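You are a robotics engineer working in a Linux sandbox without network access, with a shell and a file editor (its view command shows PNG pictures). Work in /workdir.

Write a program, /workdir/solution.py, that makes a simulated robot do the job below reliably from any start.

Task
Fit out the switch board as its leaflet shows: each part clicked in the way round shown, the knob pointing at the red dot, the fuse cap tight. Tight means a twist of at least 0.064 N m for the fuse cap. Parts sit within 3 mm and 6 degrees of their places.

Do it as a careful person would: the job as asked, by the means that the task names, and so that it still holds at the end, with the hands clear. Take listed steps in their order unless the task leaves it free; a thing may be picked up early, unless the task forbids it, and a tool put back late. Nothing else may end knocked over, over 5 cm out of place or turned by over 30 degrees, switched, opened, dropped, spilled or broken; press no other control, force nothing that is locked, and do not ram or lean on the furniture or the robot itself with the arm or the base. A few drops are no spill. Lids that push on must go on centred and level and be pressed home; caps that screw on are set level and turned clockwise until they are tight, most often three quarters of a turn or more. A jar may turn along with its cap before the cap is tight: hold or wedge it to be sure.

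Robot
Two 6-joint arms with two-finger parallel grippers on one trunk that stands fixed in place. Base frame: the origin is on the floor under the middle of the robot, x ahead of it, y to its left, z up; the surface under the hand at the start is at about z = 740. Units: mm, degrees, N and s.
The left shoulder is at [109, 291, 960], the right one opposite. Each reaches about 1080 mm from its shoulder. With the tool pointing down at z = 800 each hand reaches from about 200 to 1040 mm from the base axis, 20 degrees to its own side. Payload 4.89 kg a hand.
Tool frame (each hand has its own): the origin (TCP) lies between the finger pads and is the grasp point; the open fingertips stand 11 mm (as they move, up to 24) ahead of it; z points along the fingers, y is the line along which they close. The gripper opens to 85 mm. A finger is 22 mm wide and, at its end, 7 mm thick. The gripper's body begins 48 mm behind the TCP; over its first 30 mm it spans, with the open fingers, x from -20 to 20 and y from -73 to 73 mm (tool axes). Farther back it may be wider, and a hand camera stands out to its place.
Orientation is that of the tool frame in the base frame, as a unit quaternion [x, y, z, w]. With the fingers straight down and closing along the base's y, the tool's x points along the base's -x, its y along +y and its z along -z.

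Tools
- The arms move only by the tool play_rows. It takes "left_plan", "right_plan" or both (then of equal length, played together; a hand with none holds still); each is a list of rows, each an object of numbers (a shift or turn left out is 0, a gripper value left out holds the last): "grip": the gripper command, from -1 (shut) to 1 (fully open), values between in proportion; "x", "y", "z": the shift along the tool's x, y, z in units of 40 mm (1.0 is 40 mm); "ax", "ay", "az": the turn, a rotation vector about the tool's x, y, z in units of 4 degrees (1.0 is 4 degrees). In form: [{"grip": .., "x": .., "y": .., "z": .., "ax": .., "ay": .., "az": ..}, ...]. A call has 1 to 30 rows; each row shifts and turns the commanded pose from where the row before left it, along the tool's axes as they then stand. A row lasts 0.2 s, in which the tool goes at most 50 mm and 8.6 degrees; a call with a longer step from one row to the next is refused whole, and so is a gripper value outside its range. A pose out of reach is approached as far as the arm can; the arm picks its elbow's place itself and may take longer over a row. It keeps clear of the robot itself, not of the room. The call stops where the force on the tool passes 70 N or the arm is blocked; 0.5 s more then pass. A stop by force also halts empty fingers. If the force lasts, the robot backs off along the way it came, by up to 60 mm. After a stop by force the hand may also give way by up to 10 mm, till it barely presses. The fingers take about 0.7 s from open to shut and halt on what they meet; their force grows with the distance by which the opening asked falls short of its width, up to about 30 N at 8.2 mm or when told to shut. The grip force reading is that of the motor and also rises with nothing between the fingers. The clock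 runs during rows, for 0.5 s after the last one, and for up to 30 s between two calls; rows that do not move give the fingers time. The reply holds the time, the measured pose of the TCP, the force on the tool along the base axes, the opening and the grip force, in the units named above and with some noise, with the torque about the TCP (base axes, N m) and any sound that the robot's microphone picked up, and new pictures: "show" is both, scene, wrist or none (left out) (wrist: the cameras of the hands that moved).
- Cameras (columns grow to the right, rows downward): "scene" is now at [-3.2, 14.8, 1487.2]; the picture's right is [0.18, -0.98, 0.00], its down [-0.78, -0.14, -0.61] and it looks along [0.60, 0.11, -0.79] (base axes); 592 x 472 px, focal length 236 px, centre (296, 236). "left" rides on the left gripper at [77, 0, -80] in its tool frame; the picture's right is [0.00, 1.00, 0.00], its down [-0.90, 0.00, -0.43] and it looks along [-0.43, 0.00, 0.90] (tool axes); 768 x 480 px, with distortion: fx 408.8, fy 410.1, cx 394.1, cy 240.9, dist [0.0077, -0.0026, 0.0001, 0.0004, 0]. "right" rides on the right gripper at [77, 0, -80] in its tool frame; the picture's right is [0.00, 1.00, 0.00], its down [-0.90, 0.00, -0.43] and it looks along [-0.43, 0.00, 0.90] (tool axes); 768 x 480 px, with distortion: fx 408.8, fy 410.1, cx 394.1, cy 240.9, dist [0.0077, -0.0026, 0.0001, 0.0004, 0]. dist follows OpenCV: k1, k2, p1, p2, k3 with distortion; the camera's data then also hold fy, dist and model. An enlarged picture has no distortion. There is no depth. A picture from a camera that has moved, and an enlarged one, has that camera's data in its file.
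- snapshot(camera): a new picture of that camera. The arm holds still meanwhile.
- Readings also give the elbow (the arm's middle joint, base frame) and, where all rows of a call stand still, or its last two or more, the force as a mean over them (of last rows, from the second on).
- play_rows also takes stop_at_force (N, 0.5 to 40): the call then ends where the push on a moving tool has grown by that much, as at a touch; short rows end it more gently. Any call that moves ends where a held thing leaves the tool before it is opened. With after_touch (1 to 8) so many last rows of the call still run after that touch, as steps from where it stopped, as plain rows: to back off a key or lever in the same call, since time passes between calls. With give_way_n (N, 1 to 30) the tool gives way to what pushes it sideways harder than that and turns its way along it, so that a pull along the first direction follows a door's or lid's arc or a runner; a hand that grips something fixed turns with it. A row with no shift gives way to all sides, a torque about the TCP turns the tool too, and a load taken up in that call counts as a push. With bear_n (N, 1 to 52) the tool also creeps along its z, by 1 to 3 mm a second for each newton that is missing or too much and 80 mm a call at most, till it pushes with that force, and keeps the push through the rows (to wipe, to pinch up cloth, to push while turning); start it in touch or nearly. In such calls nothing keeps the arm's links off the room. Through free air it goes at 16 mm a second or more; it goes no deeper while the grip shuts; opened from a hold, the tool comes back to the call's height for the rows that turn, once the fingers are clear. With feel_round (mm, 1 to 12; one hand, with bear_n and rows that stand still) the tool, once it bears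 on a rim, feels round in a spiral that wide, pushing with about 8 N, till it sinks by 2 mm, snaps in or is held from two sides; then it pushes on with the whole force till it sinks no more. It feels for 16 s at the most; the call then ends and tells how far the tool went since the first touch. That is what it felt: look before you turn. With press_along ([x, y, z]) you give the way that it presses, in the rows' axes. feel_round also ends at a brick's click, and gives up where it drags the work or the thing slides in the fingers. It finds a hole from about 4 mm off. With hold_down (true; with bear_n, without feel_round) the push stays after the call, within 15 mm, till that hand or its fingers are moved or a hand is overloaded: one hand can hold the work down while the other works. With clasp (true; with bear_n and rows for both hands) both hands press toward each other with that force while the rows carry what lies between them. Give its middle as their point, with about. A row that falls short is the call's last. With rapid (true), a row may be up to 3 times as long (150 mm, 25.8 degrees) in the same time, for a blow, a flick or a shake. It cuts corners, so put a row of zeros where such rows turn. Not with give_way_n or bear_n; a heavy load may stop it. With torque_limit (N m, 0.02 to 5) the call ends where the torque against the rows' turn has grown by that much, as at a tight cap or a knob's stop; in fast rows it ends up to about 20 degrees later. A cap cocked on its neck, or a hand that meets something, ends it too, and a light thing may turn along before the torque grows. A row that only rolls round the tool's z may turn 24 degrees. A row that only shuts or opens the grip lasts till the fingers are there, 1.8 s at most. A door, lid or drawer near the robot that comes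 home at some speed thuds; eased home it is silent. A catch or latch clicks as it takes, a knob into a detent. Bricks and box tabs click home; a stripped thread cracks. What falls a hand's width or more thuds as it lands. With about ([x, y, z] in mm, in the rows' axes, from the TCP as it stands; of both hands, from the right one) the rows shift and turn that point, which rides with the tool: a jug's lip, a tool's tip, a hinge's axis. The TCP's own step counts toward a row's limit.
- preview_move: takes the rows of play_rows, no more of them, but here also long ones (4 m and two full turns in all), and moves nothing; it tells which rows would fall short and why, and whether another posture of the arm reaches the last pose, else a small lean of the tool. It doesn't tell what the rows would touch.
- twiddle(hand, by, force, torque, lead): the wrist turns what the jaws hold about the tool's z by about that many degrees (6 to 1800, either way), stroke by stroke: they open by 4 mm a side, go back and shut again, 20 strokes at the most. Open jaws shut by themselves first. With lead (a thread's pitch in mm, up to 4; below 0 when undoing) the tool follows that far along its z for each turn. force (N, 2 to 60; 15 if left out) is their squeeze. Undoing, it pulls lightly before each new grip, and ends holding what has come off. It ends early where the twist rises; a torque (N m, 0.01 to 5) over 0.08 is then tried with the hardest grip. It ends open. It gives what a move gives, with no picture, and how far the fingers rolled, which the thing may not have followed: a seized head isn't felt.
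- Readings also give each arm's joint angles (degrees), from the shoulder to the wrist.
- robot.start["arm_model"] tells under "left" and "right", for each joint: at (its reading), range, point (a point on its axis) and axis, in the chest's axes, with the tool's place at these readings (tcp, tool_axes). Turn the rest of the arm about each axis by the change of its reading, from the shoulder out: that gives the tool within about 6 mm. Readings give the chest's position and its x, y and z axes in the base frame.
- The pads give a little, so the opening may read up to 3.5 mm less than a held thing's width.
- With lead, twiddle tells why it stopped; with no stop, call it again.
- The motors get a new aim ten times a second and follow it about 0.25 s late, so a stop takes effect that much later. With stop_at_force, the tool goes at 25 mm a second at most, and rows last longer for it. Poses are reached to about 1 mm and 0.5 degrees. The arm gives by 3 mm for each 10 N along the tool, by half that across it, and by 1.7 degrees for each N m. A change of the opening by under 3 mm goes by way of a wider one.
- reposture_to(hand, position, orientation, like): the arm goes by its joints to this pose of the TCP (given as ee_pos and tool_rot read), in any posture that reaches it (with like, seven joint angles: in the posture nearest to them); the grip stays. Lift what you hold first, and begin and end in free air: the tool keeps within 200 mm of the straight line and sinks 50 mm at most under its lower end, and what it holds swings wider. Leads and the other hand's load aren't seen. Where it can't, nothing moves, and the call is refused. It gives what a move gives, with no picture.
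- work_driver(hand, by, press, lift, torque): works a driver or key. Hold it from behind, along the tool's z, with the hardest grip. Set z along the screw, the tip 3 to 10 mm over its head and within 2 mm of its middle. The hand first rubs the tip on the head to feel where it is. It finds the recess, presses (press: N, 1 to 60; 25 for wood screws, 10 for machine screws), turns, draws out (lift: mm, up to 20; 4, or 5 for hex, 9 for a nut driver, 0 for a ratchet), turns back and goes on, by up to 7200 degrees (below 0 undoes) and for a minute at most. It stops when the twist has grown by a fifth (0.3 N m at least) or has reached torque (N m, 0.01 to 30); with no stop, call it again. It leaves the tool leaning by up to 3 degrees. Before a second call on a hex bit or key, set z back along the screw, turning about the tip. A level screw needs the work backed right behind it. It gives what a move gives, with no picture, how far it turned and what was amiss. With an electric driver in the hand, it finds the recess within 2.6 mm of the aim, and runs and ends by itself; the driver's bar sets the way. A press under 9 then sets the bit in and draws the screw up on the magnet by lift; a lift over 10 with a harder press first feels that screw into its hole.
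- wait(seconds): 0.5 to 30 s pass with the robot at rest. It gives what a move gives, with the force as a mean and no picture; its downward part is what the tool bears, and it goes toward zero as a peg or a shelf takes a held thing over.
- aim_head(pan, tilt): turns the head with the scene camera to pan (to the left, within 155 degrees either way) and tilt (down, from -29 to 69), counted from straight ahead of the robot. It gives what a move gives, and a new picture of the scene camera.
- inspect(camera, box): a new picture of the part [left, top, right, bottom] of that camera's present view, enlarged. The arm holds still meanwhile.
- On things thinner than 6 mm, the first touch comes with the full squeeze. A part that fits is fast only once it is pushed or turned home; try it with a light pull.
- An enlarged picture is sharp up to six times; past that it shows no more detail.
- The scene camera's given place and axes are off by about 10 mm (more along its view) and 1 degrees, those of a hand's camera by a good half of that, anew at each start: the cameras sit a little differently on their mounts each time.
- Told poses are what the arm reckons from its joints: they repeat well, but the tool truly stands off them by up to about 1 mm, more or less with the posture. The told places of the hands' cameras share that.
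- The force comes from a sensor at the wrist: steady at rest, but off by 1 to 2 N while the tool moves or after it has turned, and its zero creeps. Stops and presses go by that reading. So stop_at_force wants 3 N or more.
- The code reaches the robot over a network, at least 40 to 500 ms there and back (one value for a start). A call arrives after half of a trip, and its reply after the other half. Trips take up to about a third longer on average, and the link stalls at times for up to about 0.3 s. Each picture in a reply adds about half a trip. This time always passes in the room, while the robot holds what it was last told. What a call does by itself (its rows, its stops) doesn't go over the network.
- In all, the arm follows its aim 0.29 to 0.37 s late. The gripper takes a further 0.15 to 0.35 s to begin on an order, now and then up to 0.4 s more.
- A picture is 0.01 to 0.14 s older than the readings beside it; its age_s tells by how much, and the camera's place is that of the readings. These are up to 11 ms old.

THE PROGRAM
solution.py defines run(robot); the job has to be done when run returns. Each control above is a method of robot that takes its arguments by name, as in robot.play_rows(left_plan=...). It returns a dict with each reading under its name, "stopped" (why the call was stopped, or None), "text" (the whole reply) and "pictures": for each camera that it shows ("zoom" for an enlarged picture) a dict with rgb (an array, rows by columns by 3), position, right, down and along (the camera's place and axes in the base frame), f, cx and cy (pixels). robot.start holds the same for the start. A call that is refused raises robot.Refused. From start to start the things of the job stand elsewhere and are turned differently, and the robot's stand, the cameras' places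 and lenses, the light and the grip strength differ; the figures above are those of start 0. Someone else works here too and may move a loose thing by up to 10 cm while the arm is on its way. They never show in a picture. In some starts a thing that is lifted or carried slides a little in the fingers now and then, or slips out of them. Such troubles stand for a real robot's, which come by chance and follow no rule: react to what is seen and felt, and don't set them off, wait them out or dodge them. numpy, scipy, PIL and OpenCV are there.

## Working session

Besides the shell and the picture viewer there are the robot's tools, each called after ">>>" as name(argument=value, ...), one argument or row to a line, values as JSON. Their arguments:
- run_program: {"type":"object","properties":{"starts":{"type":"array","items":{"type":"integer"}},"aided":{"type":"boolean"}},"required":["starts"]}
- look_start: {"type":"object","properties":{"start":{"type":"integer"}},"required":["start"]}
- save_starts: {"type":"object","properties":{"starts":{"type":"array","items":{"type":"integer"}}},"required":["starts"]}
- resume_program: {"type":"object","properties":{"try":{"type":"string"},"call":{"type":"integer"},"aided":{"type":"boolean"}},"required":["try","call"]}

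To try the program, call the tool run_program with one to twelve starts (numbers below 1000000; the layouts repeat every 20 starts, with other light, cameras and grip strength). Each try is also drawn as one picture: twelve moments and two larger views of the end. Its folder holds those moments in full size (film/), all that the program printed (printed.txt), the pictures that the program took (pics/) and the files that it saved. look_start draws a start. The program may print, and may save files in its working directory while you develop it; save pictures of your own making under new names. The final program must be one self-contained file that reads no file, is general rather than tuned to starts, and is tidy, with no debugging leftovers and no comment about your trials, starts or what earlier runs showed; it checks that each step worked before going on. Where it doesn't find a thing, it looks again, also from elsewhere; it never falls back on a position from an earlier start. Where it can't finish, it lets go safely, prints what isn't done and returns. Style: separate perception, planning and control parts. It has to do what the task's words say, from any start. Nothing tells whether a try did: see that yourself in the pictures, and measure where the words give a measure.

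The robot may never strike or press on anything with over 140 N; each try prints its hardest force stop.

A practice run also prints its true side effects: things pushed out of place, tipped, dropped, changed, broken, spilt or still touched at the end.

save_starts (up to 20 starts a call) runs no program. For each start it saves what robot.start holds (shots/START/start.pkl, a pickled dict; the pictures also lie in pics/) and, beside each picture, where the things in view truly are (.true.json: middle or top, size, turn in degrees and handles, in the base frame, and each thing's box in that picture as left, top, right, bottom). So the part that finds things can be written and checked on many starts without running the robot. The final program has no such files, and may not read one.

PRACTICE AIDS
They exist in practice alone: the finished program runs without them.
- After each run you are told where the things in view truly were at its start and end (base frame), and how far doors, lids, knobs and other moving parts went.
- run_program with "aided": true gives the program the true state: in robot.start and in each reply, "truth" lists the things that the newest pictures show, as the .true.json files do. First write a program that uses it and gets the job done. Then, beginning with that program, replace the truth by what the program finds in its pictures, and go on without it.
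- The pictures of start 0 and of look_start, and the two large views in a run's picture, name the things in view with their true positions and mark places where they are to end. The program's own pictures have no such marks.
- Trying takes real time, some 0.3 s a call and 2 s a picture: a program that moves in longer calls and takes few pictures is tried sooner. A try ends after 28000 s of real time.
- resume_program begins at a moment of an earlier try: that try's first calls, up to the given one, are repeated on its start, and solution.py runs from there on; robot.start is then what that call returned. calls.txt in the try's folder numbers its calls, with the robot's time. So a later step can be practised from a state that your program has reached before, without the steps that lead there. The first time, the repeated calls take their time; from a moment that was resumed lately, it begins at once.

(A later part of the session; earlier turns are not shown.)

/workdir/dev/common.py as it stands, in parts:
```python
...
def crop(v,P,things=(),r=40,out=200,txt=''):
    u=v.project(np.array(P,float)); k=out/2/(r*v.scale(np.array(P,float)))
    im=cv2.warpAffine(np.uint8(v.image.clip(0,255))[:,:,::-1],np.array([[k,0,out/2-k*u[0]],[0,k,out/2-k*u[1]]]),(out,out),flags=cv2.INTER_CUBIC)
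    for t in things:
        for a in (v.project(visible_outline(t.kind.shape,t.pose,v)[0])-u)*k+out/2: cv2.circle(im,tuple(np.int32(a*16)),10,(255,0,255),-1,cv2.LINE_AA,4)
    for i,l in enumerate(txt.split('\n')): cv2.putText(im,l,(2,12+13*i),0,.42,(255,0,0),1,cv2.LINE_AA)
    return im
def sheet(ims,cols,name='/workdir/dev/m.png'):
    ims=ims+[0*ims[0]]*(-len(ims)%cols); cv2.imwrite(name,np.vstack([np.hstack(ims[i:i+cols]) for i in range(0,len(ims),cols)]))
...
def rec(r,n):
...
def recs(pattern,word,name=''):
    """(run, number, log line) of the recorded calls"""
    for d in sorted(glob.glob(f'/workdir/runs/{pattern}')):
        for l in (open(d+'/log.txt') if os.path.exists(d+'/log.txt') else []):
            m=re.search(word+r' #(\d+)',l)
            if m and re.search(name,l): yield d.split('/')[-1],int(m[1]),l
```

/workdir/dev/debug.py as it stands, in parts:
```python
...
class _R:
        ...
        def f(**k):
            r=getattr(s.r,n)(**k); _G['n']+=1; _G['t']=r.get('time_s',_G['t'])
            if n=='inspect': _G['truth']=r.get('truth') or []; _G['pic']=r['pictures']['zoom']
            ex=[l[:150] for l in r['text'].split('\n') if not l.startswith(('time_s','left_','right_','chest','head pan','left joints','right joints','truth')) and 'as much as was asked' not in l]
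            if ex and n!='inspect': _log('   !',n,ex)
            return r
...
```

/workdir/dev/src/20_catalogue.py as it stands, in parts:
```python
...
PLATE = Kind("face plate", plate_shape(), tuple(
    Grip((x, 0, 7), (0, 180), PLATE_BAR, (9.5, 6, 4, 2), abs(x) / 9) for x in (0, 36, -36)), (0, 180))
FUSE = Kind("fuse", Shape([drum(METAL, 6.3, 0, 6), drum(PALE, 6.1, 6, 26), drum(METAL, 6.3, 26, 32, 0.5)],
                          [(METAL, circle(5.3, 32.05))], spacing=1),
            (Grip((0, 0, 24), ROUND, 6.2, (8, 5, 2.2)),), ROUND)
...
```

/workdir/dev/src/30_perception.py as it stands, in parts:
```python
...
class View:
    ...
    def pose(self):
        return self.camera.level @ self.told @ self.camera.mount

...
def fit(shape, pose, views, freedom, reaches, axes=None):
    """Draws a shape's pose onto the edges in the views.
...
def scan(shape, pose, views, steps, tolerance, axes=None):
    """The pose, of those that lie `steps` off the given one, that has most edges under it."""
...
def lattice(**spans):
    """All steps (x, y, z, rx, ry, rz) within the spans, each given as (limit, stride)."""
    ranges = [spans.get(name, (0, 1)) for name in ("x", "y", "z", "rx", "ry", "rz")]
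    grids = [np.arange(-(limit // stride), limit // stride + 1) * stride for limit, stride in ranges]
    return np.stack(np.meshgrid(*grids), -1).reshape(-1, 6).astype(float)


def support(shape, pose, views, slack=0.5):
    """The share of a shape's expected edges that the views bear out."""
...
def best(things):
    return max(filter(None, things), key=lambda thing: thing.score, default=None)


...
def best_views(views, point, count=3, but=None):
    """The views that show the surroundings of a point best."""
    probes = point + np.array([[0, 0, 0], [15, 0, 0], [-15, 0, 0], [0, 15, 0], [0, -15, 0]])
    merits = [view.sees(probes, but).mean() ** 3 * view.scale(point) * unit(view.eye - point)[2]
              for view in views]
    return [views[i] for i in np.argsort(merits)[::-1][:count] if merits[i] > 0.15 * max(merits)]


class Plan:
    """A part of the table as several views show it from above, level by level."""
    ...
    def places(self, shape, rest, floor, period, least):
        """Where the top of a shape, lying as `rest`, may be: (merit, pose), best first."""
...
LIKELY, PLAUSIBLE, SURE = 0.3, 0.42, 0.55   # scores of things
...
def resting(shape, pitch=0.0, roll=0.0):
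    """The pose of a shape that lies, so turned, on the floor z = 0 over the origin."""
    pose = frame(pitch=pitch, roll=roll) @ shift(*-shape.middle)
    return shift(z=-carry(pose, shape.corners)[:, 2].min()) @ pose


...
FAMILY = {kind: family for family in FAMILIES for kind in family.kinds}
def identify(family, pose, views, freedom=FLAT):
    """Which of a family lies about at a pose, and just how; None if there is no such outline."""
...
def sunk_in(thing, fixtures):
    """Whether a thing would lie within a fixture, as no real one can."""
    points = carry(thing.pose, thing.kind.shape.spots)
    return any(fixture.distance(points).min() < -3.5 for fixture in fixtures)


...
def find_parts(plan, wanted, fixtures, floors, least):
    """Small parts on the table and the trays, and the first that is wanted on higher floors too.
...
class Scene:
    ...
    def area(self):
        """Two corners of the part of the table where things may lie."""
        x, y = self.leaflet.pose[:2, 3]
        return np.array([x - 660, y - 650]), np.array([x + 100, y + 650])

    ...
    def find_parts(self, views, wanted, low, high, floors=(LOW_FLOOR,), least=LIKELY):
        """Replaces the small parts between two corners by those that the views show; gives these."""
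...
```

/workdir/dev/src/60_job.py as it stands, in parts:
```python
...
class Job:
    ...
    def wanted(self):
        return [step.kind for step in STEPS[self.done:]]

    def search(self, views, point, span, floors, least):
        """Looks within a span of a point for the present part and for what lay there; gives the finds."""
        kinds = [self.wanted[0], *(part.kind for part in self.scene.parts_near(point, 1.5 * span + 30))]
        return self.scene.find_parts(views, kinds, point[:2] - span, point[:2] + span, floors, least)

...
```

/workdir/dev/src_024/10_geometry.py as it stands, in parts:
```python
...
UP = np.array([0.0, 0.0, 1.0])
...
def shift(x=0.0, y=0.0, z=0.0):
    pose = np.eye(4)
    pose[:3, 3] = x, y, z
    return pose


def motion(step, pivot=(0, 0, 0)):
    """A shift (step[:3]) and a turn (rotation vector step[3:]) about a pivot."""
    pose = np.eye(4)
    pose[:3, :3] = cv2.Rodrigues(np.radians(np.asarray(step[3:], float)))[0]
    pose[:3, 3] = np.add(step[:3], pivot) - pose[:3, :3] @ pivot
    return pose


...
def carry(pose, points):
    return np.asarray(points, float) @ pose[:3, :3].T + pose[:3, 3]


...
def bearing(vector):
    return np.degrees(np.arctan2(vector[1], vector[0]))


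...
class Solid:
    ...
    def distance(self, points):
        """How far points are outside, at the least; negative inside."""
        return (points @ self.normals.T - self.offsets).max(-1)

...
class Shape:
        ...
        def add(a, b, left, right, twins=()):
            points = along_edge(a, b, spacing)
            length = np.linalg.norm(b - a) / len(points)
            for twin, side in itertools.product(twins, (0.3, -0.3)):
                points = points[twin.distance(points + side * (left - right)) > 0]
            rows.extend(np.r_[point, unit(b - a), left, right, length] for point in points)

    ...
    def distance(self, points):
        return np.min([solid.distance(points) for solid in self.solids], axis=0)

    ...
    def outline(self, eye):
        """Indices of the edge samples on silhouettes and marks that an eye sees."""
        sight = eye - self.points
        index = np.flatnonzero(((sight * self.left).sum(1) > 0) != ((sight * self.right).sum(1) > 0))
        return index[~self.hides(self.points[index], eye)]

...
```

```bash
cd /workdir && cat > dev/t32.py <<'E'
exec(open('/workdir/dev/common.py').read())
def first(r,after,word='find_parts'):
    for rr,n,l in recs(r,word):
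        if int(l.split()[0])>after: return n
CASES=[('031_start43',566,'white fuse'),('031_start40',204,'indicator lamp'),('031_start41',186,'indicator lamp'),('031_start40',491,'socket module'),('031_start41',143,'fan regulator'),('031_start43',156,'light switch'),('031_start40',765,'fuse cap')]
if __name__=='__main__':
  ims=[]
  for r,a,name in CASES:
    n=first(r,a); A=rec(r,n); views=A[1]
    G=[g for v in views for g in v.truth if g['name']==name]; g=max(G,key=lambda g:g['centre'][2])
    print(r,n,g['centre'],g['yaw'],g['tilt'],g['foot_top_z'])
    ims+=[crop(v,g['centre'],[],50,260,f'{r[4:]} {v.idx} t{g["tilt"]}') for v in views[:3]]
  n=first('031_start42',411,'find_plate'); views=rec('031_start42',n)[1]
  g=[g for v in views for g in v.truth if g['name']=='face plate'][0]; print(n,g['centre'],g['yaw'],g['tilt'])
  ims+=[crop(v,g['centre'],[],170,260) for v in views[:3]]
  sheet(ims,6)
E
python3 dev/t32.py
```

```text
031_start43 80 [548.0, -278.0, 747.0] -34.0 90 [744.0, 751.0]
031_start40 37 [546.0, 197.0, 762.0] -2.0 160 [738.0, 785.0]
031_start41 29 [605.0, 392.0, 762.0] 72.0 154 [742.0, 782.0]
031_start40 85 [620.0, 192.0, 756.0] 77.0 180 [740.0, 772.0]
031_start41 26 [706.0, -42.0, 807.0] -93.0 30 [778.0, 836.0]
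031_start43 31 [768.0, 1.0, 805.0] -90.0 30 [778.0, 832.0]
031_start40 125 [508.0, -328.0, 753.0] -119.0 90 [742.0, 764.0]
73 [651.0, -79.0, 788.0] -1.0 29
```

View /workdir/dev/m.png

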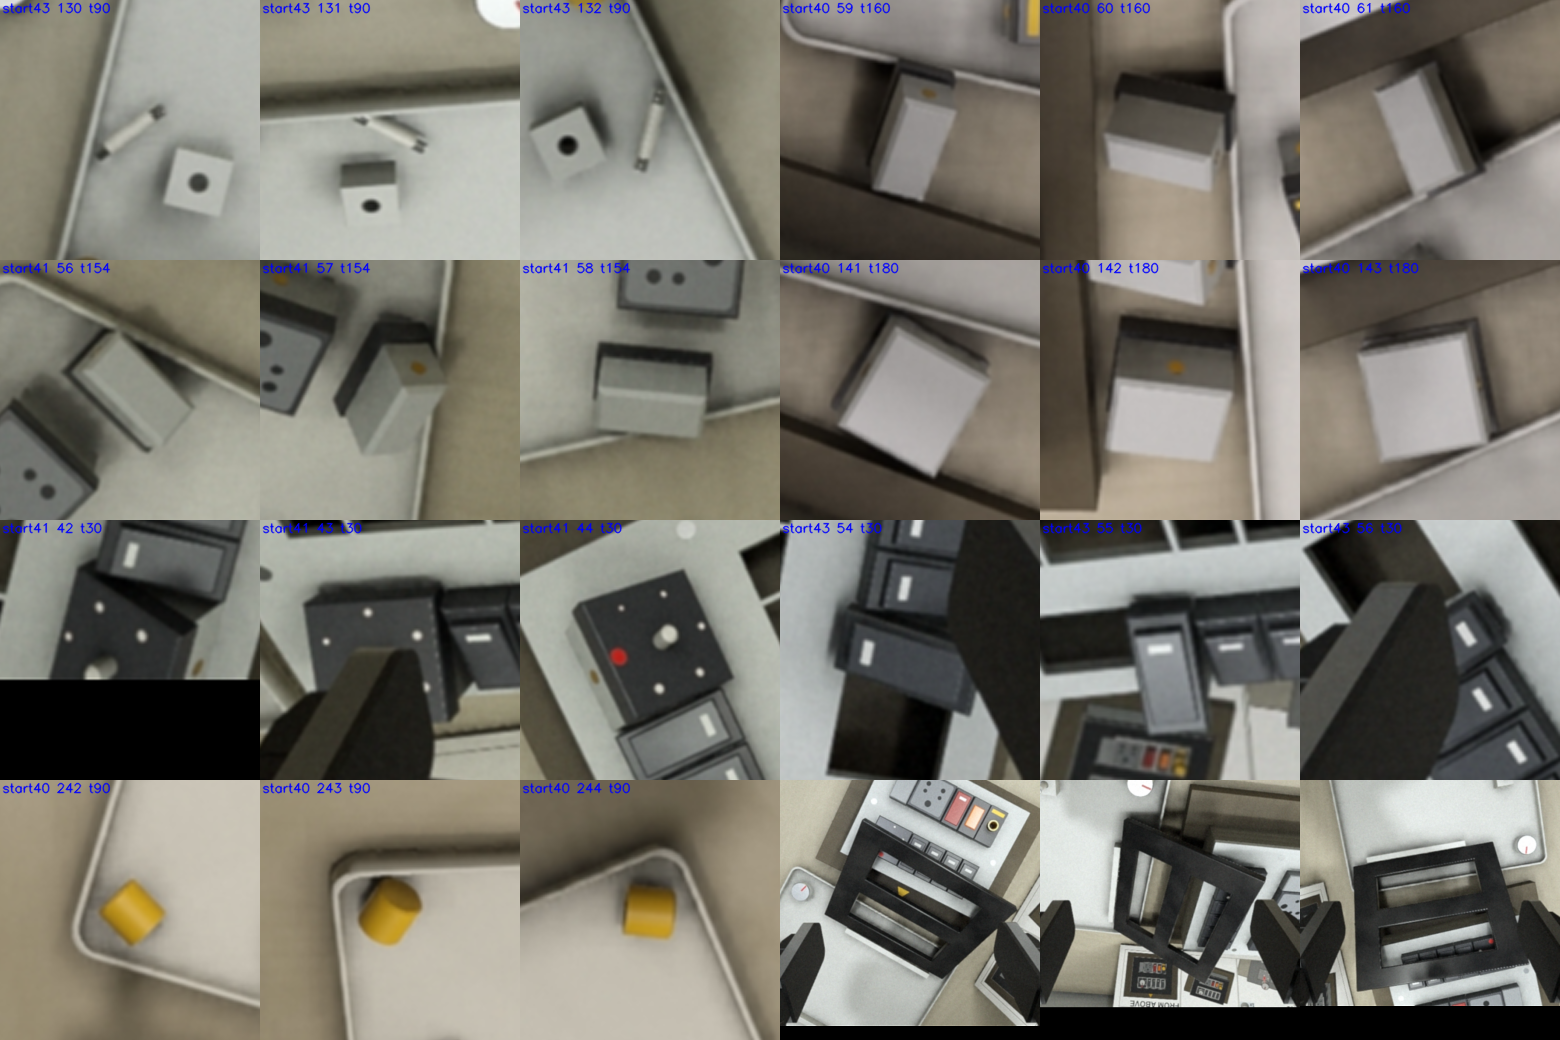

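```bash
cd /workdir && sed -n '/^def rest_pose/,$p' dev/src/40_planning.py; grep -n "^def \|^[A-Z_, ]* =" dev/src/40_planning.py | head -40
```

```text
def rest_pose(side):
    return hand_pose((380, side * 640, TABLE + 260), side * 30)


def survey_poses(side, turn):
    """Poses from which a hand sees its half of the table; they differ from turn to turn."""
    across, yaw = ((0, 0), (60, 25), (-60, -25))[turn % 3]
    return [looking_at((x, side * 280 + y + across, TABLE + 410), yaw, pitch)
            for x, y, pitch in ((610, 160, 17), (760, 110, 0), (720, 0, 17), (500, -20, 17), (390, 90, 17))]


class Posture:
    """How an arm stands, elbow up, when it holds its tool at a pose."""

    def __init__(self, side, tool):
        shoulder, wrist = np.array([60, side * 420, 960]), carry(tool, (0, 0, -242))
        span = np.linalg.norm((wrist - shoulder)[:2])
        self.heading = bearing(wrist - shoulder) + side * np.degrees(np.arcsin(min(1, 133.9 / span)))
        ahead = np.array([np.cos(np.radians(self.heading)), np.sin(np.radians(self.heading)), 0])
        across = np.cross(UP, ahead)
        link = unit(np.cross(tool[:3, 2], across))
        inner = wrist - 100 * link
        self.roll = bearing([-link @ tool[:3, 0], -link @ tool[:3, 1]])
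        self.joints = np.array([wrist, inner, inner + side * 65 * across, inner + side * 130 * across])
        # How far it is from being stretched out, folded up, at the trunk or at the other arm.
        self.spare = min(817 - np.linalg.norm(inner + side * 133.9 * across - shoulder),
                         (inner - shoulder) @ ahead - 140, self.joints[:, 0].min() - 180,
                         10 * (side * self.heading + 58))
        self.cramped = tool[2, 2] > -0.6 and 55 < self.roll < 135     # the camera at the forearm

    @property
    def easy(self):
        return self.spare > 10 and abs(self.roll) < 168 and not self.cramped


@functools.lru_cache(maxsize=None)
def hand_hull(opening):
    """Balls (x, y, z, radius) that cover the fingers, the gripper and its camera."""
    balls = [(80, y, -100, 25) for y in (-10, 10)] + [(-42, 0, z, 25) for z in (-98, -115)]
    balls += [(0, 0, z, 45) for z in (-115, -150, -185)] + [(0, y, -72, 27) for y in range(-50, 51, 25)]
    for solid, spacing in zip(finger_solids(opening), itertools.cycle((3.5, 4, 9, 12))):
        back, front = solid.rings
        ring = np.vstack([front, *(along_edge(a, b, spacing) for a, b in zip(front, np.roll(front, 1, 0)))])
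        for z in np.arange(front[0, 2], back[0, 2], -1.5 * spacing):
            balls += [(x, y, z, 0) for x, y, _ in ring]
    return np.array(balls, float)


def swept_balls(side, tool, opening, load=None):
    """The centres and radii of balls round the wrist, the hand and what it holds."""
    balls = hand_hull(round(opening))
    if load:
        balls = np.vstack([balls, np.pad(carry(load.pose, load.kind.shape.points[::8]), ((0, 0), (0, 1)))])
    joints = Posture(side, tool).joints
    return np.vstack([carry(tool, balls[:, :3]), joints]), np.r_[balls[:, 3], np.full(len(joints), 65)]


def clearance(centres, radii, things, enough=20.0):
    """The least gap between some balls and the things, as far as it is under `enough`."""
    least = enough
    for thing in things:
        near = np.linalg.norm(centres - thing.middle, axis=1) < thing.kind.shape.radius + radii + least
        if near.any():
            least = min(least, (thing.distance(centres[near]) - radii[near]).min())
    return least


def raised(side, tool, opening, load=None, extra=0.0):
    """A pose lifted until the hand and its load are at the height of travel."""
    centres, radii = swept_balls(side, tool, opening, load)
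    return shift(z=max(0, TRAVEL_HEIGHT + extra - (centres[:, 2] - radii).min())) @ tool


def straight_way(side, start, goal, stride):
    """Poses, a row apart, on a straight line; the tool rolls the way that its joint allows."""
    ends = []
    for pose in (start, goal):
        lean = unit(np.cross(-UP, pose[:3, 2])) * angle_between(-UP, pose[:3, 2])
        posture = Posture(side, pose)
        about = posture.heading + posture.roll
        yaw = bearing(-(motion(np.r_[0, 0, 0, -lean]) @ pose)[:3, 0])
        ends.append(np.r_[pose[:3, 3], lean, about + wrap(yaw - about)])
    change = ends[1] - ends[0]
    count = int(max(np.linalg.norm(change[:3]) / stride, (np.linalg.norm(change[3:6]) + abs(change[6])) / 8)) + 1
    return [motion(x[:6]) @ frame(yaw=x[6]) @ DOWN for x in np.linspace(*ends, count + 1)[1:]]


def plan_route(side, start, goal, opening, load, obstacles):
    """Poses that lead up, across and down to a goal, round the leaflet; None if there is no way."""
    for extra, back in sorted(itertools.product((0, 50, 120, 200), (0, 120, 240)), key=sum):
        stops = [raised(side, pose, opening, load, extra) for pose in (start, goal)]
        if back:
            limit = max(stop[0, 3] for stop in stops) - back
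            stops[1:1] = [shift(x=min(0, limit - stop[0, 3])) @ stop for stop in stops]
        across = [pose for a, b in zip(stops, stops[1:]) for pose in straight_way(side, a, b, 45)]
        gaps = [clearance(*swept_balls(side, pose, opening, load), obstacles) for pose in (stops[0], *across)]
        if min(gaps) >= min(12, gaps[0], gaps[-1]) - 1 and all(Posture(side, pose).spare > -5 for pose in across):
            up, down = (straight_way(side, a, b, 35) if apart(a, b)[0] > 0 else []
                        for a, b in ((start, stops[0]), (stops[-1], goal)))
            return up + across + down
    return None


def viewpoints(side, point, distance, obstacles):
    """Up to three poses, well apart, from which a hand sees a point."""
    poses = []
    heading = Posture(side, hand_pose(point)).heading / 2
    for yaw, pitch in ((-70, 20), (0, -12), (70, 20)):
        options = [looking_at(point, heading + yaw * share, pitch - lean, distance)
                   for lean in (0, 12, 24) for share in (1, 0.6)]
        poses += [pose for pose in options if Posture(side, pose).easy
                  and clearance(*swept_balls(side, pose, 85), obstacles, 30) >= 30][:1]
    return poses


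@functools.lru_cache(maxsize=None)
def grasps(kind):
    """The sides from which a thing can be held: their grips, and the tool's poses in its frame."""
    ways = [(grip, hand_pose(grip.point, yaw, pitch) @ shift(z=-fingertip_reach(grip.width)))
            for grip in kind.grips for yaw in grip.yaws for pitch in range(-180, 180, 15)]
    return [grip for grip, _ in ways], np.array([hold for _, hold in ways])


def grip_offsets(grip):
    """The (cost, shift of the tool, room between the fingers) of a grip's variants, best first."""
    return sorted(((0.35 * (grip.depths[0] - depth + abs(aside)) + price, shift(aside, 0, depth), room)
                   for depth in grip.depths for aside in (0, 4, -4, 8, -8)
                   for room, price in ((12, 0), (6, 0.7))), key=lambda offset: offset[0])


def leaning_cost(ups):
    """The cost of a tool's lean, from where "up" lies in its own axes."""
    tilt = np.degrees(np.arccos(np.clip(-ups[..., 2], -1, 1)))
    return np.where(tilt < 65, tilt / 15 + (tilt / 30) ** 2 + 8 * np.abs(ups[..., 1]), np.inf)


def rolling_cost(a, b):
    return abs(a.roll - b.roll) / 250 + max(0, abs(b.roll) - 130) / 60


def approachable(side, tool, obstacles):
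    """Whether the arm and the gripper's body, if not the fingers, get to about a pose."""
    hover = tool @ shift(z=-HOVER)
    if not all(Posture(side, pose).easy for pose in (tool, hover, shift(z=50) @ hover)):
        return False
    centres, radii = swept_balls(side, tool, 0)
    return clearance(centres[radii > 0], radii[radii > 0], obstacles, 1) > -5


def crowding_cost(side, tool, openings, obstacles):
    """The cost of working at a pose with the fingers between two openings; infinite if it can't be."""
    balls = [swept_balls(side, tool, openings[0]), swept_balls(side, tool, openings[1]),
             swept_balls(side, tool @ shift(z=-HOVER), openings[1])]
    centres, radii = map(np.concatenate, zip(*balls))
    if clearance(centres, radii, obstacles, 1) < 0.6:
        return np.inf
    return 0.8 * (4 - clearance(centres + 2.5 * UP, radii, obstacles, 4))


@dataclass
class Transfer:
    """How a hand takes a thing, and where it will stand when the thing is at its goal."""
    thing: Thing
    side: int
    width: float
    opening: float
    hold: np.ndarray        # the tool's pose in the frame of the thing, once the fingers are shut
    pick: np.ndarray
    place: np.ndarray


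def plan_placing(side, tool, hold, width, goals, obstacles, bound=np.inf):
    """The cost and the tool's pose for the easiest of some goals of a held thing."""
    places = goals @ hold
    costs = leaning_cost(places[:, 2, :3]) + np.linalg.norm(places[:, :3, 0] - tool[:3, 0], axis=1) / 50
    distances = np.linalg.norm(places[:, :3, 3] - tool[:3, 3], axis=1)
    costs += (distances - distances.min(initial=np.inf)) / 500
    easiest, start = (np.inf, None), Posture(side, tool)
    for i in np.argsort(costs)[:min(150, (costs < bound).sum())]:
        cost = costs[i] + rolling_cost(start, Posture(side, places[i]))
        if cost < bound - 0.2 and approachable(side, places[i], obstacles):
            cost += crowding_cost(side, places[i], (width, width + RELEASE), obstacles)
            if cost < bound:
                easiest, bound = (cost, places[i]), cost
    return easiest


def plan_transfer(thing, goals, hands, obstacles, bound=25.0):
    """The easiest way for a hand, of {side: pose}, to bring a thing to one of the goals; or None.

    Where it must, the hand comes aslant, and the thing squares itself as the fingers shut.
    """
    grips, holds = grasps(thing.kind)
    placing = leaning_cost(np.unique(goals[:, 2, :3].round(2), axis=0) @ holds[:, :3, :3]).min(1, initial=np.inf)
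    ways = {side: np.linalg.norm(pose[:3, 3] - thing.middle) / 500 - side * thing.middle[1] / 400
            for side, pose in hands.items()}
    options = []
    for slant, side in itertools.product((0, 12, -12), hands):
        picks = thing.pose @ holds @ motion((0, 0, 0, slant, 0, 0), (0, 0, 22))
        costs = (leaning_cost(picks[:, 2, :3]) + [grip.cost for grip in grips] + abs(slant) / 4
                 + ways[side] - min(ways.values()))
        start = Posture(side, hands[side])
        options += [(costs[i] + rolling_cost(start, Posture(side, picks[i])), side, i, picks[i])
                    for i in np.flatnonzero(costs + placing < bound)]
    easiest, effort = None, 2500
    for base, side, i, pick in sorted(options, key=lambda option: option[0] + placing[option[2]]):
        if base + placing[i] > bound - 0.2 or effort < 0:
            break
        width = grips[i].width
        for price, offset, room in grip_offsets(grips[i]) if approachable(side, pick, obstacles) else ():
            if base + price + placing[i] > bound - 0.2:
                break
            cost = base + price + crowding_cost(side, pick @ offset, (width, width + room), obstacles)
            effort -= 10 if easiest else 1
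            if cost + placing[i] < bound:
                effort -= 10
                rest, place = plan_placing(side, pick, holds[i] @ offset, width, goals, obstacles, bound - cost)
                if place is not None:
                    bound = cost + rest
                    easiest = Transfer(thing, side, width, width + room, holds[i] @ offset, pick @ offset, place)
    return easiest


def seats(step, board, height):
    """The poses, all alike, of a step's part at a height above its seat."""
    return np.array([board.pose @ step.seat @ frame((0, 0, height), turn) for turn in step.kind.turns])


def resting_places(kind, scene, pitch=0.0):
    """Poses on roomy places of the bare table: upright, or lying so that a hand can stand it up."""
    spots, things = [], [thing for thing in scene.obstacles() if thing.kind is not TABLE_TOP]
    points = np.array([point for point in scene.bare if point[0] > scene.area[0][0] + 70
                       and any(Posture(side, hand_pose(point + 100 * UP)).spare > 60 for side in (LEFT, RIGHT))])
    room = np.min([thing.distance(points + 8 * UP) for thing in things], axis=0)
    merit = np.minimum(room - kind.shape.radius, 60) - np.abs(points[:, 1]) / 10
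    for i in np.argsort(-merit):
        if room[i] > kind.shape.radius + 10 and all(np.linalg.norm(points[i] - spot) > 50 for spot in spots):
            spots.append(points[i])

    def rightable(spot, yaw):
        return any(approachable(side, hand_pose(spot + 25 * UP, yaw + turn, lean), things)
                   for side in (LEFT, RIGHT) for turn, lean in ((0, 45), (180, -45)))

    spins = kind.grips[0].yaws if pitch else (0,)
    rest = resting(kind.shape, pitch)
    return np.reshape([frame(spot, yaw) @ rest @ frame(yaw=spin)
                       for spot, yaw in itertools.product(spots[:10], range(0, 360, 30))
                       if not pitch or rightable(spot, yaw) for spin in spins], (-1, 4, 4))
5:LEFT, RIGHT = 1, -1
6:DOWN = frame(pitch=180)
7:EYE = np.array([77.0, 0.0, -80.0])          # the hand camera, in the tool frame
8:GAZE = unit(np.array([-0.55, 0.0, 0.835]))  # the middle of what it sees past the fingers
9:TRAVEL_HEIGHT = TABLE + 102                 # clear of everything but the leaflet
10:HOVER = 45.0                                # how far back from a grasp the hand takes its last look
11:RELEASE = 7.0                               # how much the fingers open to let go
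14:def hand_pose(position, yaw=0.0, pitch=0.0):
18:def looking_at(point, yaw=0.0, pitch=0.0, distance=0.0):
23:def rest_pose(side):
27:def survey_poses(side, turn):
59:def hand_hull(opening):
71:def swept_balls(side, tool, opening, load=None):
80:def clearance(centres, radii, things, enough=20.0):
90:def raised(side, tool, opening, load=None, extra=0.0):
96:def straight_way(side, start, goal, stride):
110:def plan_route(side, start, goal, opening, load, obstacles):
126:def viewpoints(side, point, distance, obstacles):
139:def grasps(kind):
146:def grip_offsets(grip):
153:def leaning_cost(ups):
159:def rolling_cost(a, b):
163:def approachable(side, tool, obstacles):
172:def crowding_cost(side, tool, openings, obstacles):
194:def plan_placing(side, tool, hold, width, goals, obstacles, bound=np.inf):
210:def plan_transfer(thing, goals, hands, obstacles, bound=25.0):
246:def seats(step, board, height):
251:def resting_places(kind, scene, pitch=0.0):
```

```bash
cd /workdir && grep -c DROP runs/*/log.txt | grep -v ":0" | tr '\n' ' '; cat > dev/t33.py <<'E'
exec(open('/workdir/dev/common.py').read())
import ast
out=[]; seen=set()
for r,n,l in recs('0[123]*','find_parts'):
    m=re.search(r'TRUE (\{.*\})',l)
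    if not m: continue
    for name,c,yaw,tilt in ast.literal_eval(m[1]):
        if tilt>8 and name!='face plate':
            key=(r,name,tuple(np.round(np.array(c)/10)))
            out.append((r,n,name,c,yaw,tilt,key not in seen)); 
            if key not in seen: print(r,n,name,c,yaw,tilt)
            seen.add(key)
pickle.dump(out,open('/tmp/dropped.pkl','wb'))
E
python3 dev/t33.py
```

```text
runs/024_start40/log.txt:11 runs/024_start41/log.txt:11 runs/024_start42/log.txt:10 runs/024_start43/log.txt:11 runs/024_start45/log.txt:11 runs/024_start47/log.txt:11 runs/031_start40/log.txt:10 runs/031_start41/log.txt:9 runs/031_start42/log.txt:11 runs/031_start43/log.txt:11 024_start40 42 power switch (569.0, 318.0, 755.0) -4.0 86
024_start40 50 blank module (346.0, 314.0, 751.0) 162.0 86
024_start40 53 blank module (335.0, 189.0, 751.0) 150.0 86
024_start40 55 blank module (396.0, 288.0, 751.0) -180.0 86
024_start40 57 blank module (335.0, 128.0, 751.0) 120.0 86
024_start40 65 socket module (574.0, 194.0, 762.0) -158.0 83
024_start41 24 fan regulator (709.0, -42.0, 809.0) -93.0 29
024_start42 23 fan regulator (591.0, 301.0, 766.0) -170.0 83
024_start42 78 fuse cap (628.0, -296.0, 753.0) -146.0 180
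024_start43 19 light switch (741.0, 1.0, 805.0) -90.0 30
024_start43 27 indicator lamp (296.0, 420.0, 751.0) 136.0 86
024_start45 18 light switch (664.0, 325.0, 755.0) 140.0 86
024_start45 21 light switch (470.0, 58.0, 751.0) 90.0 86
024_start45 29 fan regulator (613.0, 26.0, 819.0) 128.0 86
024_start45 43 fuse holder (603.0, 280.0, 755.0) -122.0 86
024_start47 36 indicator lamp (826.0, 150.0, 751.0) -92.0 86
024_start47 39 indicator lamp (496.0, 35.0, 751.0) -91.0 86
024_start47 58 blank module (660.0, 44.0, 782.0) -46.0 84
029_start51 7 light switch (533.0, 442.0, 751.0) 86.0 86
029_start54 23 indicator lamp (724.0, 82.0, 751.0) 107.0 86
029_start54 25 indicator lamp (493.0, -5.0, 751.0) 90.0 86
029_start59 7 light switch (493.0, 308.0, 751.0) 43.0 86
031_start40 18 light switch (718.0, 397.0, 755.0) 140.0 86
031_start40 37 indicator lamp (546.0, 197.0, 762.0) -2.0 160
031_start40 60 power switch (561.0, 319.0, 755.0) -16.0 86
031_start40 68 blank module (425.0, 302.0, 751.0) 173.0 86
031_start40 72 blank module (466.0, 374.0, 756.0) 160.0 180
031_start40 75 blank module (375.0, 291.0, 751.0) -90.0 86
031_start40 85 socket module (620.0, 192.0, 756.0) 77.0 180
031_start40 125 fuse cap (508.0, -328.0, 753.0) -119.0 90
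031_start41 26 fan regulator (706.0, -42.0, 807.0) -93.0 30
031_start41 29 indicator lamp (605.0, 392.0, 762.0) 72.0 154
031_start41 37 fuse holder (513.0, 113.0, 751.0) -78.0 86
031_start42 18 light switch (405.0, 414.0, 751.0) -78.0 86
031_start42 26 fan regulator (543.0, 367.0, 766.0) -154.0 86
031_start42 39 fuse holder (336.0, 269.0, 751.0) 84.0 86
031_start42 96 fuse cap (552.0, -181.0, 753.0) -103.0 180
031_start42 101 fuse cap (376.0, -97.0, 749.0) 5.0 88
031_start43 31 light switch (768.0, 1.0, 805.0) -90.0 30
031_start43 41 indicator lamp (393.0, 424.0, 762.0) -149.0 83
031_start43 80 white fuse (548.0, -278.0, 747.0) -34.0 90
```

```bash
cd /workdir && cat > dev/t34.py <<'E'
exec(open('/workdir/dev/common.py').read())
ASKEW=(20,20,20,30,30,30)
CASES=[('024_start41',24,'fan regulator'),('024_start43',19,'light switch'),('031_start40',37,'indicator lamp'),('031_start41',26,'fan regulator'),('031_start41',29,'indicator lamp'),('031_start43',31,'light switch')]
for r,n,name in CASES:
    A=rec(r,n); sc,views,wanted,low,high,floors,least=A
    g=max([g for v in views for g in v.truth if g['name']==name],key=lambda g:g['tilt']); c=np.array(g['centre'])
    found=sc.find_parts(views,wanted,low,high,floors,least)
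    print(r,c,g['tilt'],floors,[(t.kind.name,round(t.score,2),round(t.tilt)) for t in found if np.linalg.norm(t.middle-c)<25])
    plan=Plan(views,np.maximum(low,sc.area[0])-30,np.minimum(high,sc.area[1])+30,1.5); fam=FAMILY[wanted[0]]
    for way in [*fam.ways,(0,28,360),(0,155,360),(155,0,360)]:
      for floor in floors:
        P=plan.places(fam.outline,resting(fam.outline,*way[:2]),floor,way[2],0.1)
        k=[(i,round(m,2),(carry(p,fam.outline.middle)-c).round()) for i,(m,p) in enumerate(P) if np.linalg.norm((carry(p,fam.outline.middle)-c)[:2])<12][:1]
        if k and k[0][0]<30: print('   ',way,floor,k)
E
python3 dev/t34.py
```

```text
024_start41 [709. -42. 809.] 29 (742.0, 760.0, 797.0, 807.0) [('fan regulator', np.float64(0.32), 0)]
    (0, 0, 90) 797.0 [(0, np.float64(0.3), array([-1.,  6.,  4.]))]
    (0, 0, 90) 807.0 [(0, np.float64(0.3), array([-2.,  6., 14.]))]
    (85, 0, 360) 760.0 [(15, np.float64(0.27), array([  8.,  -0., -27.]))]
    (85, 0, 360) 797.0 [(22, np.float64(0.29), array([-8.,  6., 10.]))]
    (180, 0, 90) 797.0 [(0, np.float64(0.42), array([-1.,  6.,  4.]))]
    (180, 0, 90) 807.0 [(0, np.float64(0.47), array([-1.,  7., 14.]))]
    (0, 28, 360) 797.0 [(0, np.float64(0.52), array([-1.,  3., 11.]))]
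    (0, 28, 360) 807.0 [(0, np.float64(0.51), array([-1.,  6., 21.]))]
    (0, 155, 360) 797.0 [(0, np.float64(0.4), array([ 1.,  6., 12.]))]
    (0, 155, 360) 807.0 [(0, np.float64(0.37), array([-1.,  9., 22.]))]
    (155, 0, 360) 797.0 [(0, np.float64(0.35), array([ 1.,  9., 11.]))]
    (155, 0, 360) 807.0 [(6, np.float64(0.22), array([-1.,  9., 21.]))]
024_start43 [741.   1. 805.] 30 (742.0, 760.0, 797.0, 807.0) []
    (0, 0, 180) 797.0 [(0, np.float64(0.34), array([  1., -11.,   8.]))]
    (0, 0, 180) 807.0 [(0, np.float64(0.31), array([-1., -8., 18.]))]
    (86.4, 0, 360) 797.0 [(7, np.float64(0.33), array([10.,  6.,  3.]))]
    (86.4, 0, 360) 807.0 [(0, np.float64(0.38), array([ 7.,  9., 13.]))]
    (0, 83, 360) 797.0 [(17, np.float64(0.23), array([-1., -3., 14.]))]
    (0, 83, 360) 807.0 [(20, np.float64(0.23), array([-4., -8., 24.]))]
    (180, 0, 180) 797.0 [(1, np.float64(0.28), array([8., 3., 8.]))]
    (180, 0, 180) 807.0 [(26, np.float64(0.21), array([ 5.,  4., 18.]))]
    (0, 28, 360) 797.0 [(21, np.float64(0.25), array([-10.,   1.,  15.]))]
    (0, 155, 360) 797.0 [(7, np.float64(0.18), array([-4.,  3., 16.]))]
    (0, 155, 360) 807.0 [(10, np.float64(0.19), array([-1., -6., 26.]))]
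    (155, 0, 360) 797.0 [(6, np.float64(0.3), array([ 2.,  1., 11.]))]
    (155, 0, 360) 807.0 [(5, np.float64(0.27), array([ 2.,  7., 21.]))]
031_start40 [546. 197. 762.] 160 (742.0, 760.0, 797.0, 807.0) [('power switch', np.float64(0.38), 180)]
    (0, 0, 180) 742.0 [(3, np.float64(0.32), array([-2., -1., -4.]))]
    (0, 0, 180) 760.0 [(2, np.float64(0.22), array([-6., -6., 14.]))]
    (86.4, 0, 360) 742.0 [(2, np.float64(0.37), array([ 9., -1., -9.]))]
    (86.4, 0, 360) 760.0 [(2, np.float64(0.46), array([ 3., -6.,  9.]))]
    (0, 83, 360) 742.0 [(13, np.float64(0.21), array([6., 3., 2.]))]
    (0, 83, 360) 760.0 [(9, np.float64(0.23), array([-0., -3., 20.]))]
    (180, 0, 180) 742.0 [(2, np.float64(0.51), array([ 1., -4., -4.]))]
    (180, 0, 180) 760.0 [(2, np.float64(0.35), array([-3., -7., 14.]))]
    (0, 28, 360) 742.0 [(21, np.float64(0.22), array([1., 6., 3.]))]
    (0, 155, 360) 742.0 [(21, np.float64(0.11), array([-0.,  0.,  4.]))]
    (0, 155, 360) 760.0 [(11, np.float64(0.13), array([ 9.,  2., 22.]))]
    (155, 0, 360) 742.0 [(16, np.float64(0.14), array([10., -1., -1.]))]
    (155, 0, 360) 760.0 [(1, np.float64(0.37), array([-3., -6., 17.]))]
031_start41 [706. -42. 807.] 30 (742.0, 760.0, 797.0, 807.0) []
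    (0, 0, 90) 797.0 [(0, np.float64(0.42), array([1., 2., 6.]))]
    (0, 0, 90) 807.0 [(0, np.float64(0.31), array([-1.,  4., 16.]))]
    (85, 0, 360) 807.0 [(12, np.float64(0.34), array([-2.,  4., 22.]))]
    (180, 0, 90) 797.0 [(0, np.float64(0.43), array([-2.,  2.,  6.]))]
    (180, 0, 90) 807.0 [(0, np.float64(0.44), array([-2.,  4., 16.]))]
    (0, 28, 360) 797.0 [(0, np.float64(0.38), array([-1., -2., 13.]))]
    (0, 28, 360) 807.0 [(1, np.float64(0.39), array([-2.,  1., 23.]))]
    (0, 155, 360) 797.0 [(0, np.float64(0.37), array([-1.,  4., 14.]))]
    (0, 155, 360) 807.0 [(0, np.float64(0.33), array([-1.,  5., 24.]))]
    (155, 0, 360) 797.0 [(0, np.float64(0.41), array([-1.,  5., 13.]))]
    (155, 0, 360) 807.0 [(0, np.float64(0.36), array([-1.,  7., 23.]))]
031_start41 [605. 392. 762.] 154 (742.0,) []
    (0, 0, 180) 742.0 [(2, np.float64(0.31), array([ 2.,  3., -4.]))]
    (86.4, 0, 360) 742.0 [(4, np.float64(0.31), array([ 1.,  0., -9.]))]
    (0, 83, 360) 742.0 [(19, np.float64(0.13), array([1., 8., 2.]))]
    (180, 0, 180) 742.0 [(3, np.float64(0.41), array([ 2.,  5., -4.]))]
    (0, 28, 360) 742.0 [(8, np.float64(0.28), array([7., 2., 3.]))]
    (0, 155, 360) 742.0 [(2, np.float64(0.2), array([4., 6., 4.]))]
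    (155, 0, 360) 742.0 [(0, np.float64(0.34), array([ 1.,  3., -1.]))]
031_start43 [768.   1. 805.] 30 (742.0, 760.0, 797.0, 807.0) []
    (0, 0, 180) 797.0 [(0, np.float64(0.3), array([-10.,   4.,   8.]))]
    (86.4, 0, 360) 797.0 [(2, np.float64(0.37), array([-7.,  6.,  3.]))]
    (86.4, 0, 360) 807.0 [(0, np.float64(0.29), array([-5.,  9., 13.]))]
    (0, 83, 360) 760.0 [(8, np.float64(0.26), array([-10.,  -2., -23.]))]
    (180, 0, 180) 797.0 [(0, np.float64(0.37), array([-11.,   4.,   8.]))]
    (0, 155, 360) 797.0 [(0, np.float64(0.3), array([-8.,  3., 16.]))]
    (0, 155, 360) 807.0 [(29, np.float64(0.15), array([11.,  3., 26.]))]
```

```bash
cd /workdir && sed -n '/^def motion/,/^$/p' dev/src/10_geometry.py; cat > dev/t35.py <<'E'
exec(open('/workdir/dev/common.py').read())
ASKEW=(20,20,20,30,30,30)
def leant(shape,pose,views):
    top=np.r_[carry(pose,shape.middle)[:2],carry(pose,shape.corners)[:,2].max()]
    axes=[sign*axis for axis in pose[:3,:3].T for sign in (1,-1) if abs(axis[2])<0.7]
    poses=[scan(shape,motion(np.r_[0,0,0,26*axis],top)@pose,views,lattice(x=(8,2),y=(8,2),z=(12,3)),1.5) for axis in axes]
    poses=[fit(shape,p,views,ASKEW,(4,3,2,1.5,1)) for p in poses]
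    return max(poses,key=lambda p:support(shape,p,views))
CASES=[('024_start41',24,'fan regulator'),('024_start43',19,'light switch'),('031_start40',37,'indicator lamp'),('031_start41',26,'fan regulator'),('031_start41',29,'indicator lamp'),('031_start43',31,'light switch')]
ims=[]
for r,n,name in CASES:
    A=rec(r,n); sc,views,wanted,low,high,floors,least=A
    g=max([g for v in views for g in v.truth if g['name']==name],key=lambda g:g['tilt']); c=np.array(g['centre'])
    found=sc.find_parts(views,wanted,low,high,floors,least)
    print(r,c,g['tilt']); t0=time.time()
    plan=Plan(views,np.maximum(low,sc.area[0])-30,np.minimum(high,sc.area[1])+30,1.5); fam=FAMILY[wanted[0]]; C=[]
    for way in fam.ways:
      for floor in floors:
        C+=[(m,p) for m,p in plan.places(fam.outline,resting(fam.outline,*way[:2]),floor,way[2],0.2) if not any(t.score>SURE and t.distance(carry(p,fam.outline.middle))<9 for t in found)][:3]
    R=[]
    for m,p in C:
        vs=best_views(views,carry(p,fam.outline.middle)+10*UP)
        t=identify(fam,leant(fam.outline,p,vs),vs,ASKEW)
        if t: R.append(t)
    for t in sorted(R,key=lambda t:-t.score)[:6]: print('   ',t.kind.name,round(t.score,2),round(t.tilt),(t.middle-c).round(1),sunk_in(t,sc.fixtures))
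    print(len(C),time.time()-t0)
    ims+=[crop(v,c,[best(R)],45,260) for v in views[:3]]
sheet(ims,6)
E
python3 dev/t35.py
```

```text
def motion(step, pivot=(0, 0, 0)):
    """A shift (step[:3]) and a turn (rotation vector step[3:]) about a pivot."""
    pose = np.eye(4)
    pose[:3, :3] = cv2.Rodrigues(np.radians(np.asarray(step[3:], float)))[0]
    pose[:3, 3] = np.add(step[:3], pivot) - pose[:3, :3] @ pivot
    return pose

024_start41 [709. -42. 809.] 29
    fan regulator 0.78 18 [ 0.6  0.5 -1.5] True
    fan regulator 0.78 18 [-0.   0.8 -0.5] True
    socket module 0.22 165 [-0.6  4.1 12.7] False
    fan regulator 0.18 170 [ 0.   5.1 18.3] False
    fan regulator -0.03 42 [-0.   1.1 -2. ] True
    fan regulator -0.04 42 [-0.   1.1 -1.9] True
23 15.350792646408081
024_start43 [741.   1. 805.] 30
    light switch 0.55 60 [  0.8  60.3 -13.8] True
    power switch 0.37 160 [-70.8  19.5 -16.2] True
    fuse holder 0.34 143 [-192.6  -46.3  -51.7] False
    blank module 0.17 55 [142.   28.2  48.8] False
    blank module 0.17 56 [157.6  25.5  37.3] True
    blank module 0.16 24 [121.5 134.2 -35.8] False
46 23.13874316215515
031_start40 [546. 197. 762.] 160
    light switch 0.75 160 [ 0.3 -0.1 -1.3] False
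    light switch 0.74 160 [ 0.3 -0.1 -1.3] False
    fuse holder 0.37 66 [ -23.7 -164.5   29.5] True
    blank module 0.33 82 [ 5.2 -2.6  4.4] False
    blank module 0.33 82 [ 5.2 -2.6  4.4] False
    blank module 0.23 159 [ -14.4 -158.6   55. ] True
42 27.3147394657135
031_start41 [706. -42. 807.] 30
    fan regulator 1.03 31 [ 0.5 -0.2 -1.5] True
    fan regulator 1.03 31 [ 0.5 -0.2 -1.5] True
    fan regulator 1.03 31 [ 0.5 -0.2 -1.5] True
    socket module 0.02 156 [0.6 0.2 1. ] True
    socket module -0.07 177 [-2.8  2.   1. ] True
    socket module -0.23 162 [-68.4  49.9   5.4] True
24 15.411998510360718
031_start41 [605. 392. 762.] 154
    light switch 0.79 155 [-0.6 -0.4 -1. ] False
    blank module 0.16 23 [-2.5 -0.9  0.9] False
    indicator lamp 0.12 124 [ 0.5  1.9 -7.1] False
    indicator lamp 0.11 124 [ 0.6  1.9 -7.1] False
    blank module -0.09 62 [ -3.2 -10.8 -13.6] False
5 5.190412282943726
031_start43 [768.   1. 805.] 30
    light switch 0.81 30 [0.7 0.5 0.2] True
    blank module 0.41 84 [ 71.  -18.6 -27.4] False
    blank module 0.4 58 [-109.7 -118.2  -58.5] True
    blank module 0.12 98 [ 49.8 -92.9 -56.7] True
    light switch 0.05 154 [-6.6  1.   3.7] True
    power switch 0.03 154 [ 86.5 -37.6  20.4] False
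32 19.787965297698975
```

View /workdir/dev/m.png

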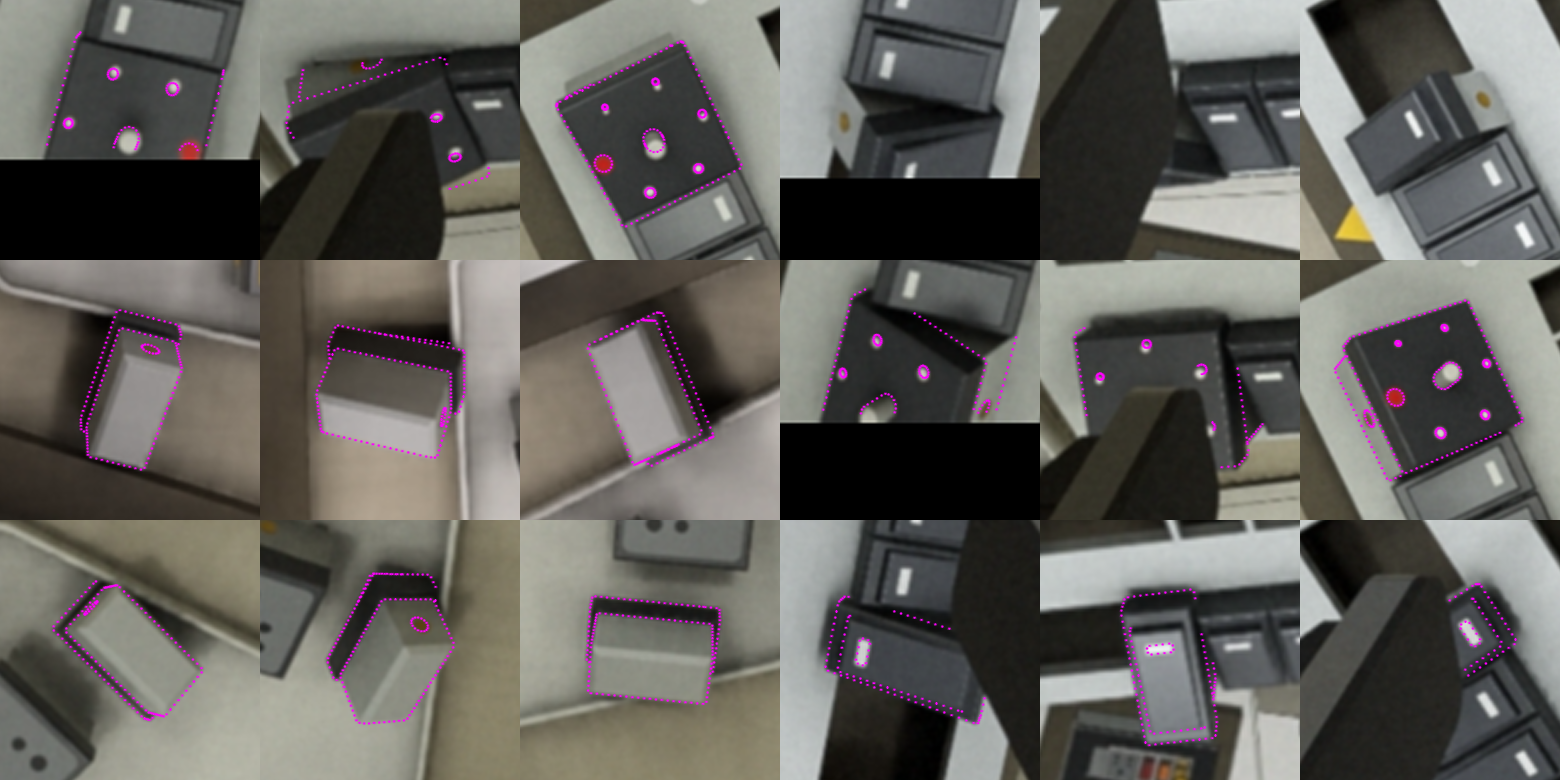

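```bash
cd /workdir && cat > dev/t36.py <<'E'
exec(open('/workdir/dev/common.py').read())
ims=[]
for r,n in [('031_start43',80),('031_start43',82)]:
    sc,views,wanted,low,high,floors,least=rec(r,n); c=np.array([548,-278,747.])
    sc.find_parts(views,wanted,low,high,floors,least)
    plan=Plan(views,np.maximum(low,sc.area[0])-30,np.minimum(high,sc.area[1])+30,1.5); fam=FAMILY[FUSE]
    P=plan.places(fam.outline,resting(fam.outline,90,0),742,180,0.1)
    print([round(m,2) for m,p in P[:25]])
    for i,(m,p) in enumerate(P):
        d=carry(p,fam.outline.middle)-c
        if np.linalg.norm(d)<10:
            t=identify(fam,shift(z=2)@p,views); print(i,m,d)
            if t: print('    ',t.middle-c,t.score,[round(f(FUSE.shape,t.pose,views),2) for f in (support,discord,likeness,clutter)],sunk_in(t,sc.fixtures)); ims+=[crop(v,c,[t],25,260) for v in views[:3]]
sheet(ims,6)
sc,views,floors=rec('031_start42',73); c=np.array([651,-79,788.])
for v in views: v.covers=[sc.leaflet]
for cell,fl in [(7,775),(5,775),(7,785),(10,780)]:
    P=Plan(views,*sc.area,cell).places(PLATE.shape,resting(PLATE.shape),fl,180,0.05)
    print(cell,fl,[(round(m,2),(p[:3,3]-c).round()[:2],round(bearing(p[:3,0]))) for m,p in P[:5]])
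E
python3 dev/t36.py | sed 's/np.float64//g; s/array//g'
```

```text
[(0.15), (0.14), (0.13)]
0 0.14989369064851304 [-2.29  3.11 -1.85]
     [-1.34 -0.09  0.15] 0.4563365785861352 [(0.59), (0.14), 0.5, (0.02)] False
[(0.2), (0.14), (0.13)]
0 0.19836277246457343 [-1.01  4.02 -1.85]
     [-2.55  1.45  0.15] 0.43218888487180085 [(0.58), (0.17), 0.5, (0.01)] False
7 775 [((0.5), ([-17., 109.]), 0), ((0.44), ([ 4., 25.]), 174), ((0.43), ([-3., -3.]), 0), ((0.38), ([ -3., 179.]), 0), ((0.23), ([-10., -66.]), 174)]
5 775 [((0.47), ([ -1., 110.]), 4), ((0.47), ([-21., 105.]), 0), ((0.42), ([-11.,  35.]), 9), ((0.42), ([-1., -5.]), 176), ((0.4), ([24., 25.]), 176)]
7 785 [((0.5), ([-24., 102.]), 0), ((0.44), ([ 4., 18.]), 174), ((0.28), ([-10., 179.]), 174), ((0.19), ([ -59., -157.]), 174), ((0.18), ([-10., -66.]), 174)]
10 780 [((0.56), ([-6., 10.]), 0), ((0.54), ([-16., 100.]), 0), ((0.46), ([ -6., 180.]), 0), ((0.27), ([-16., -70.]), 171), ((0.23), ([ -56., -160.]), 0)]
```

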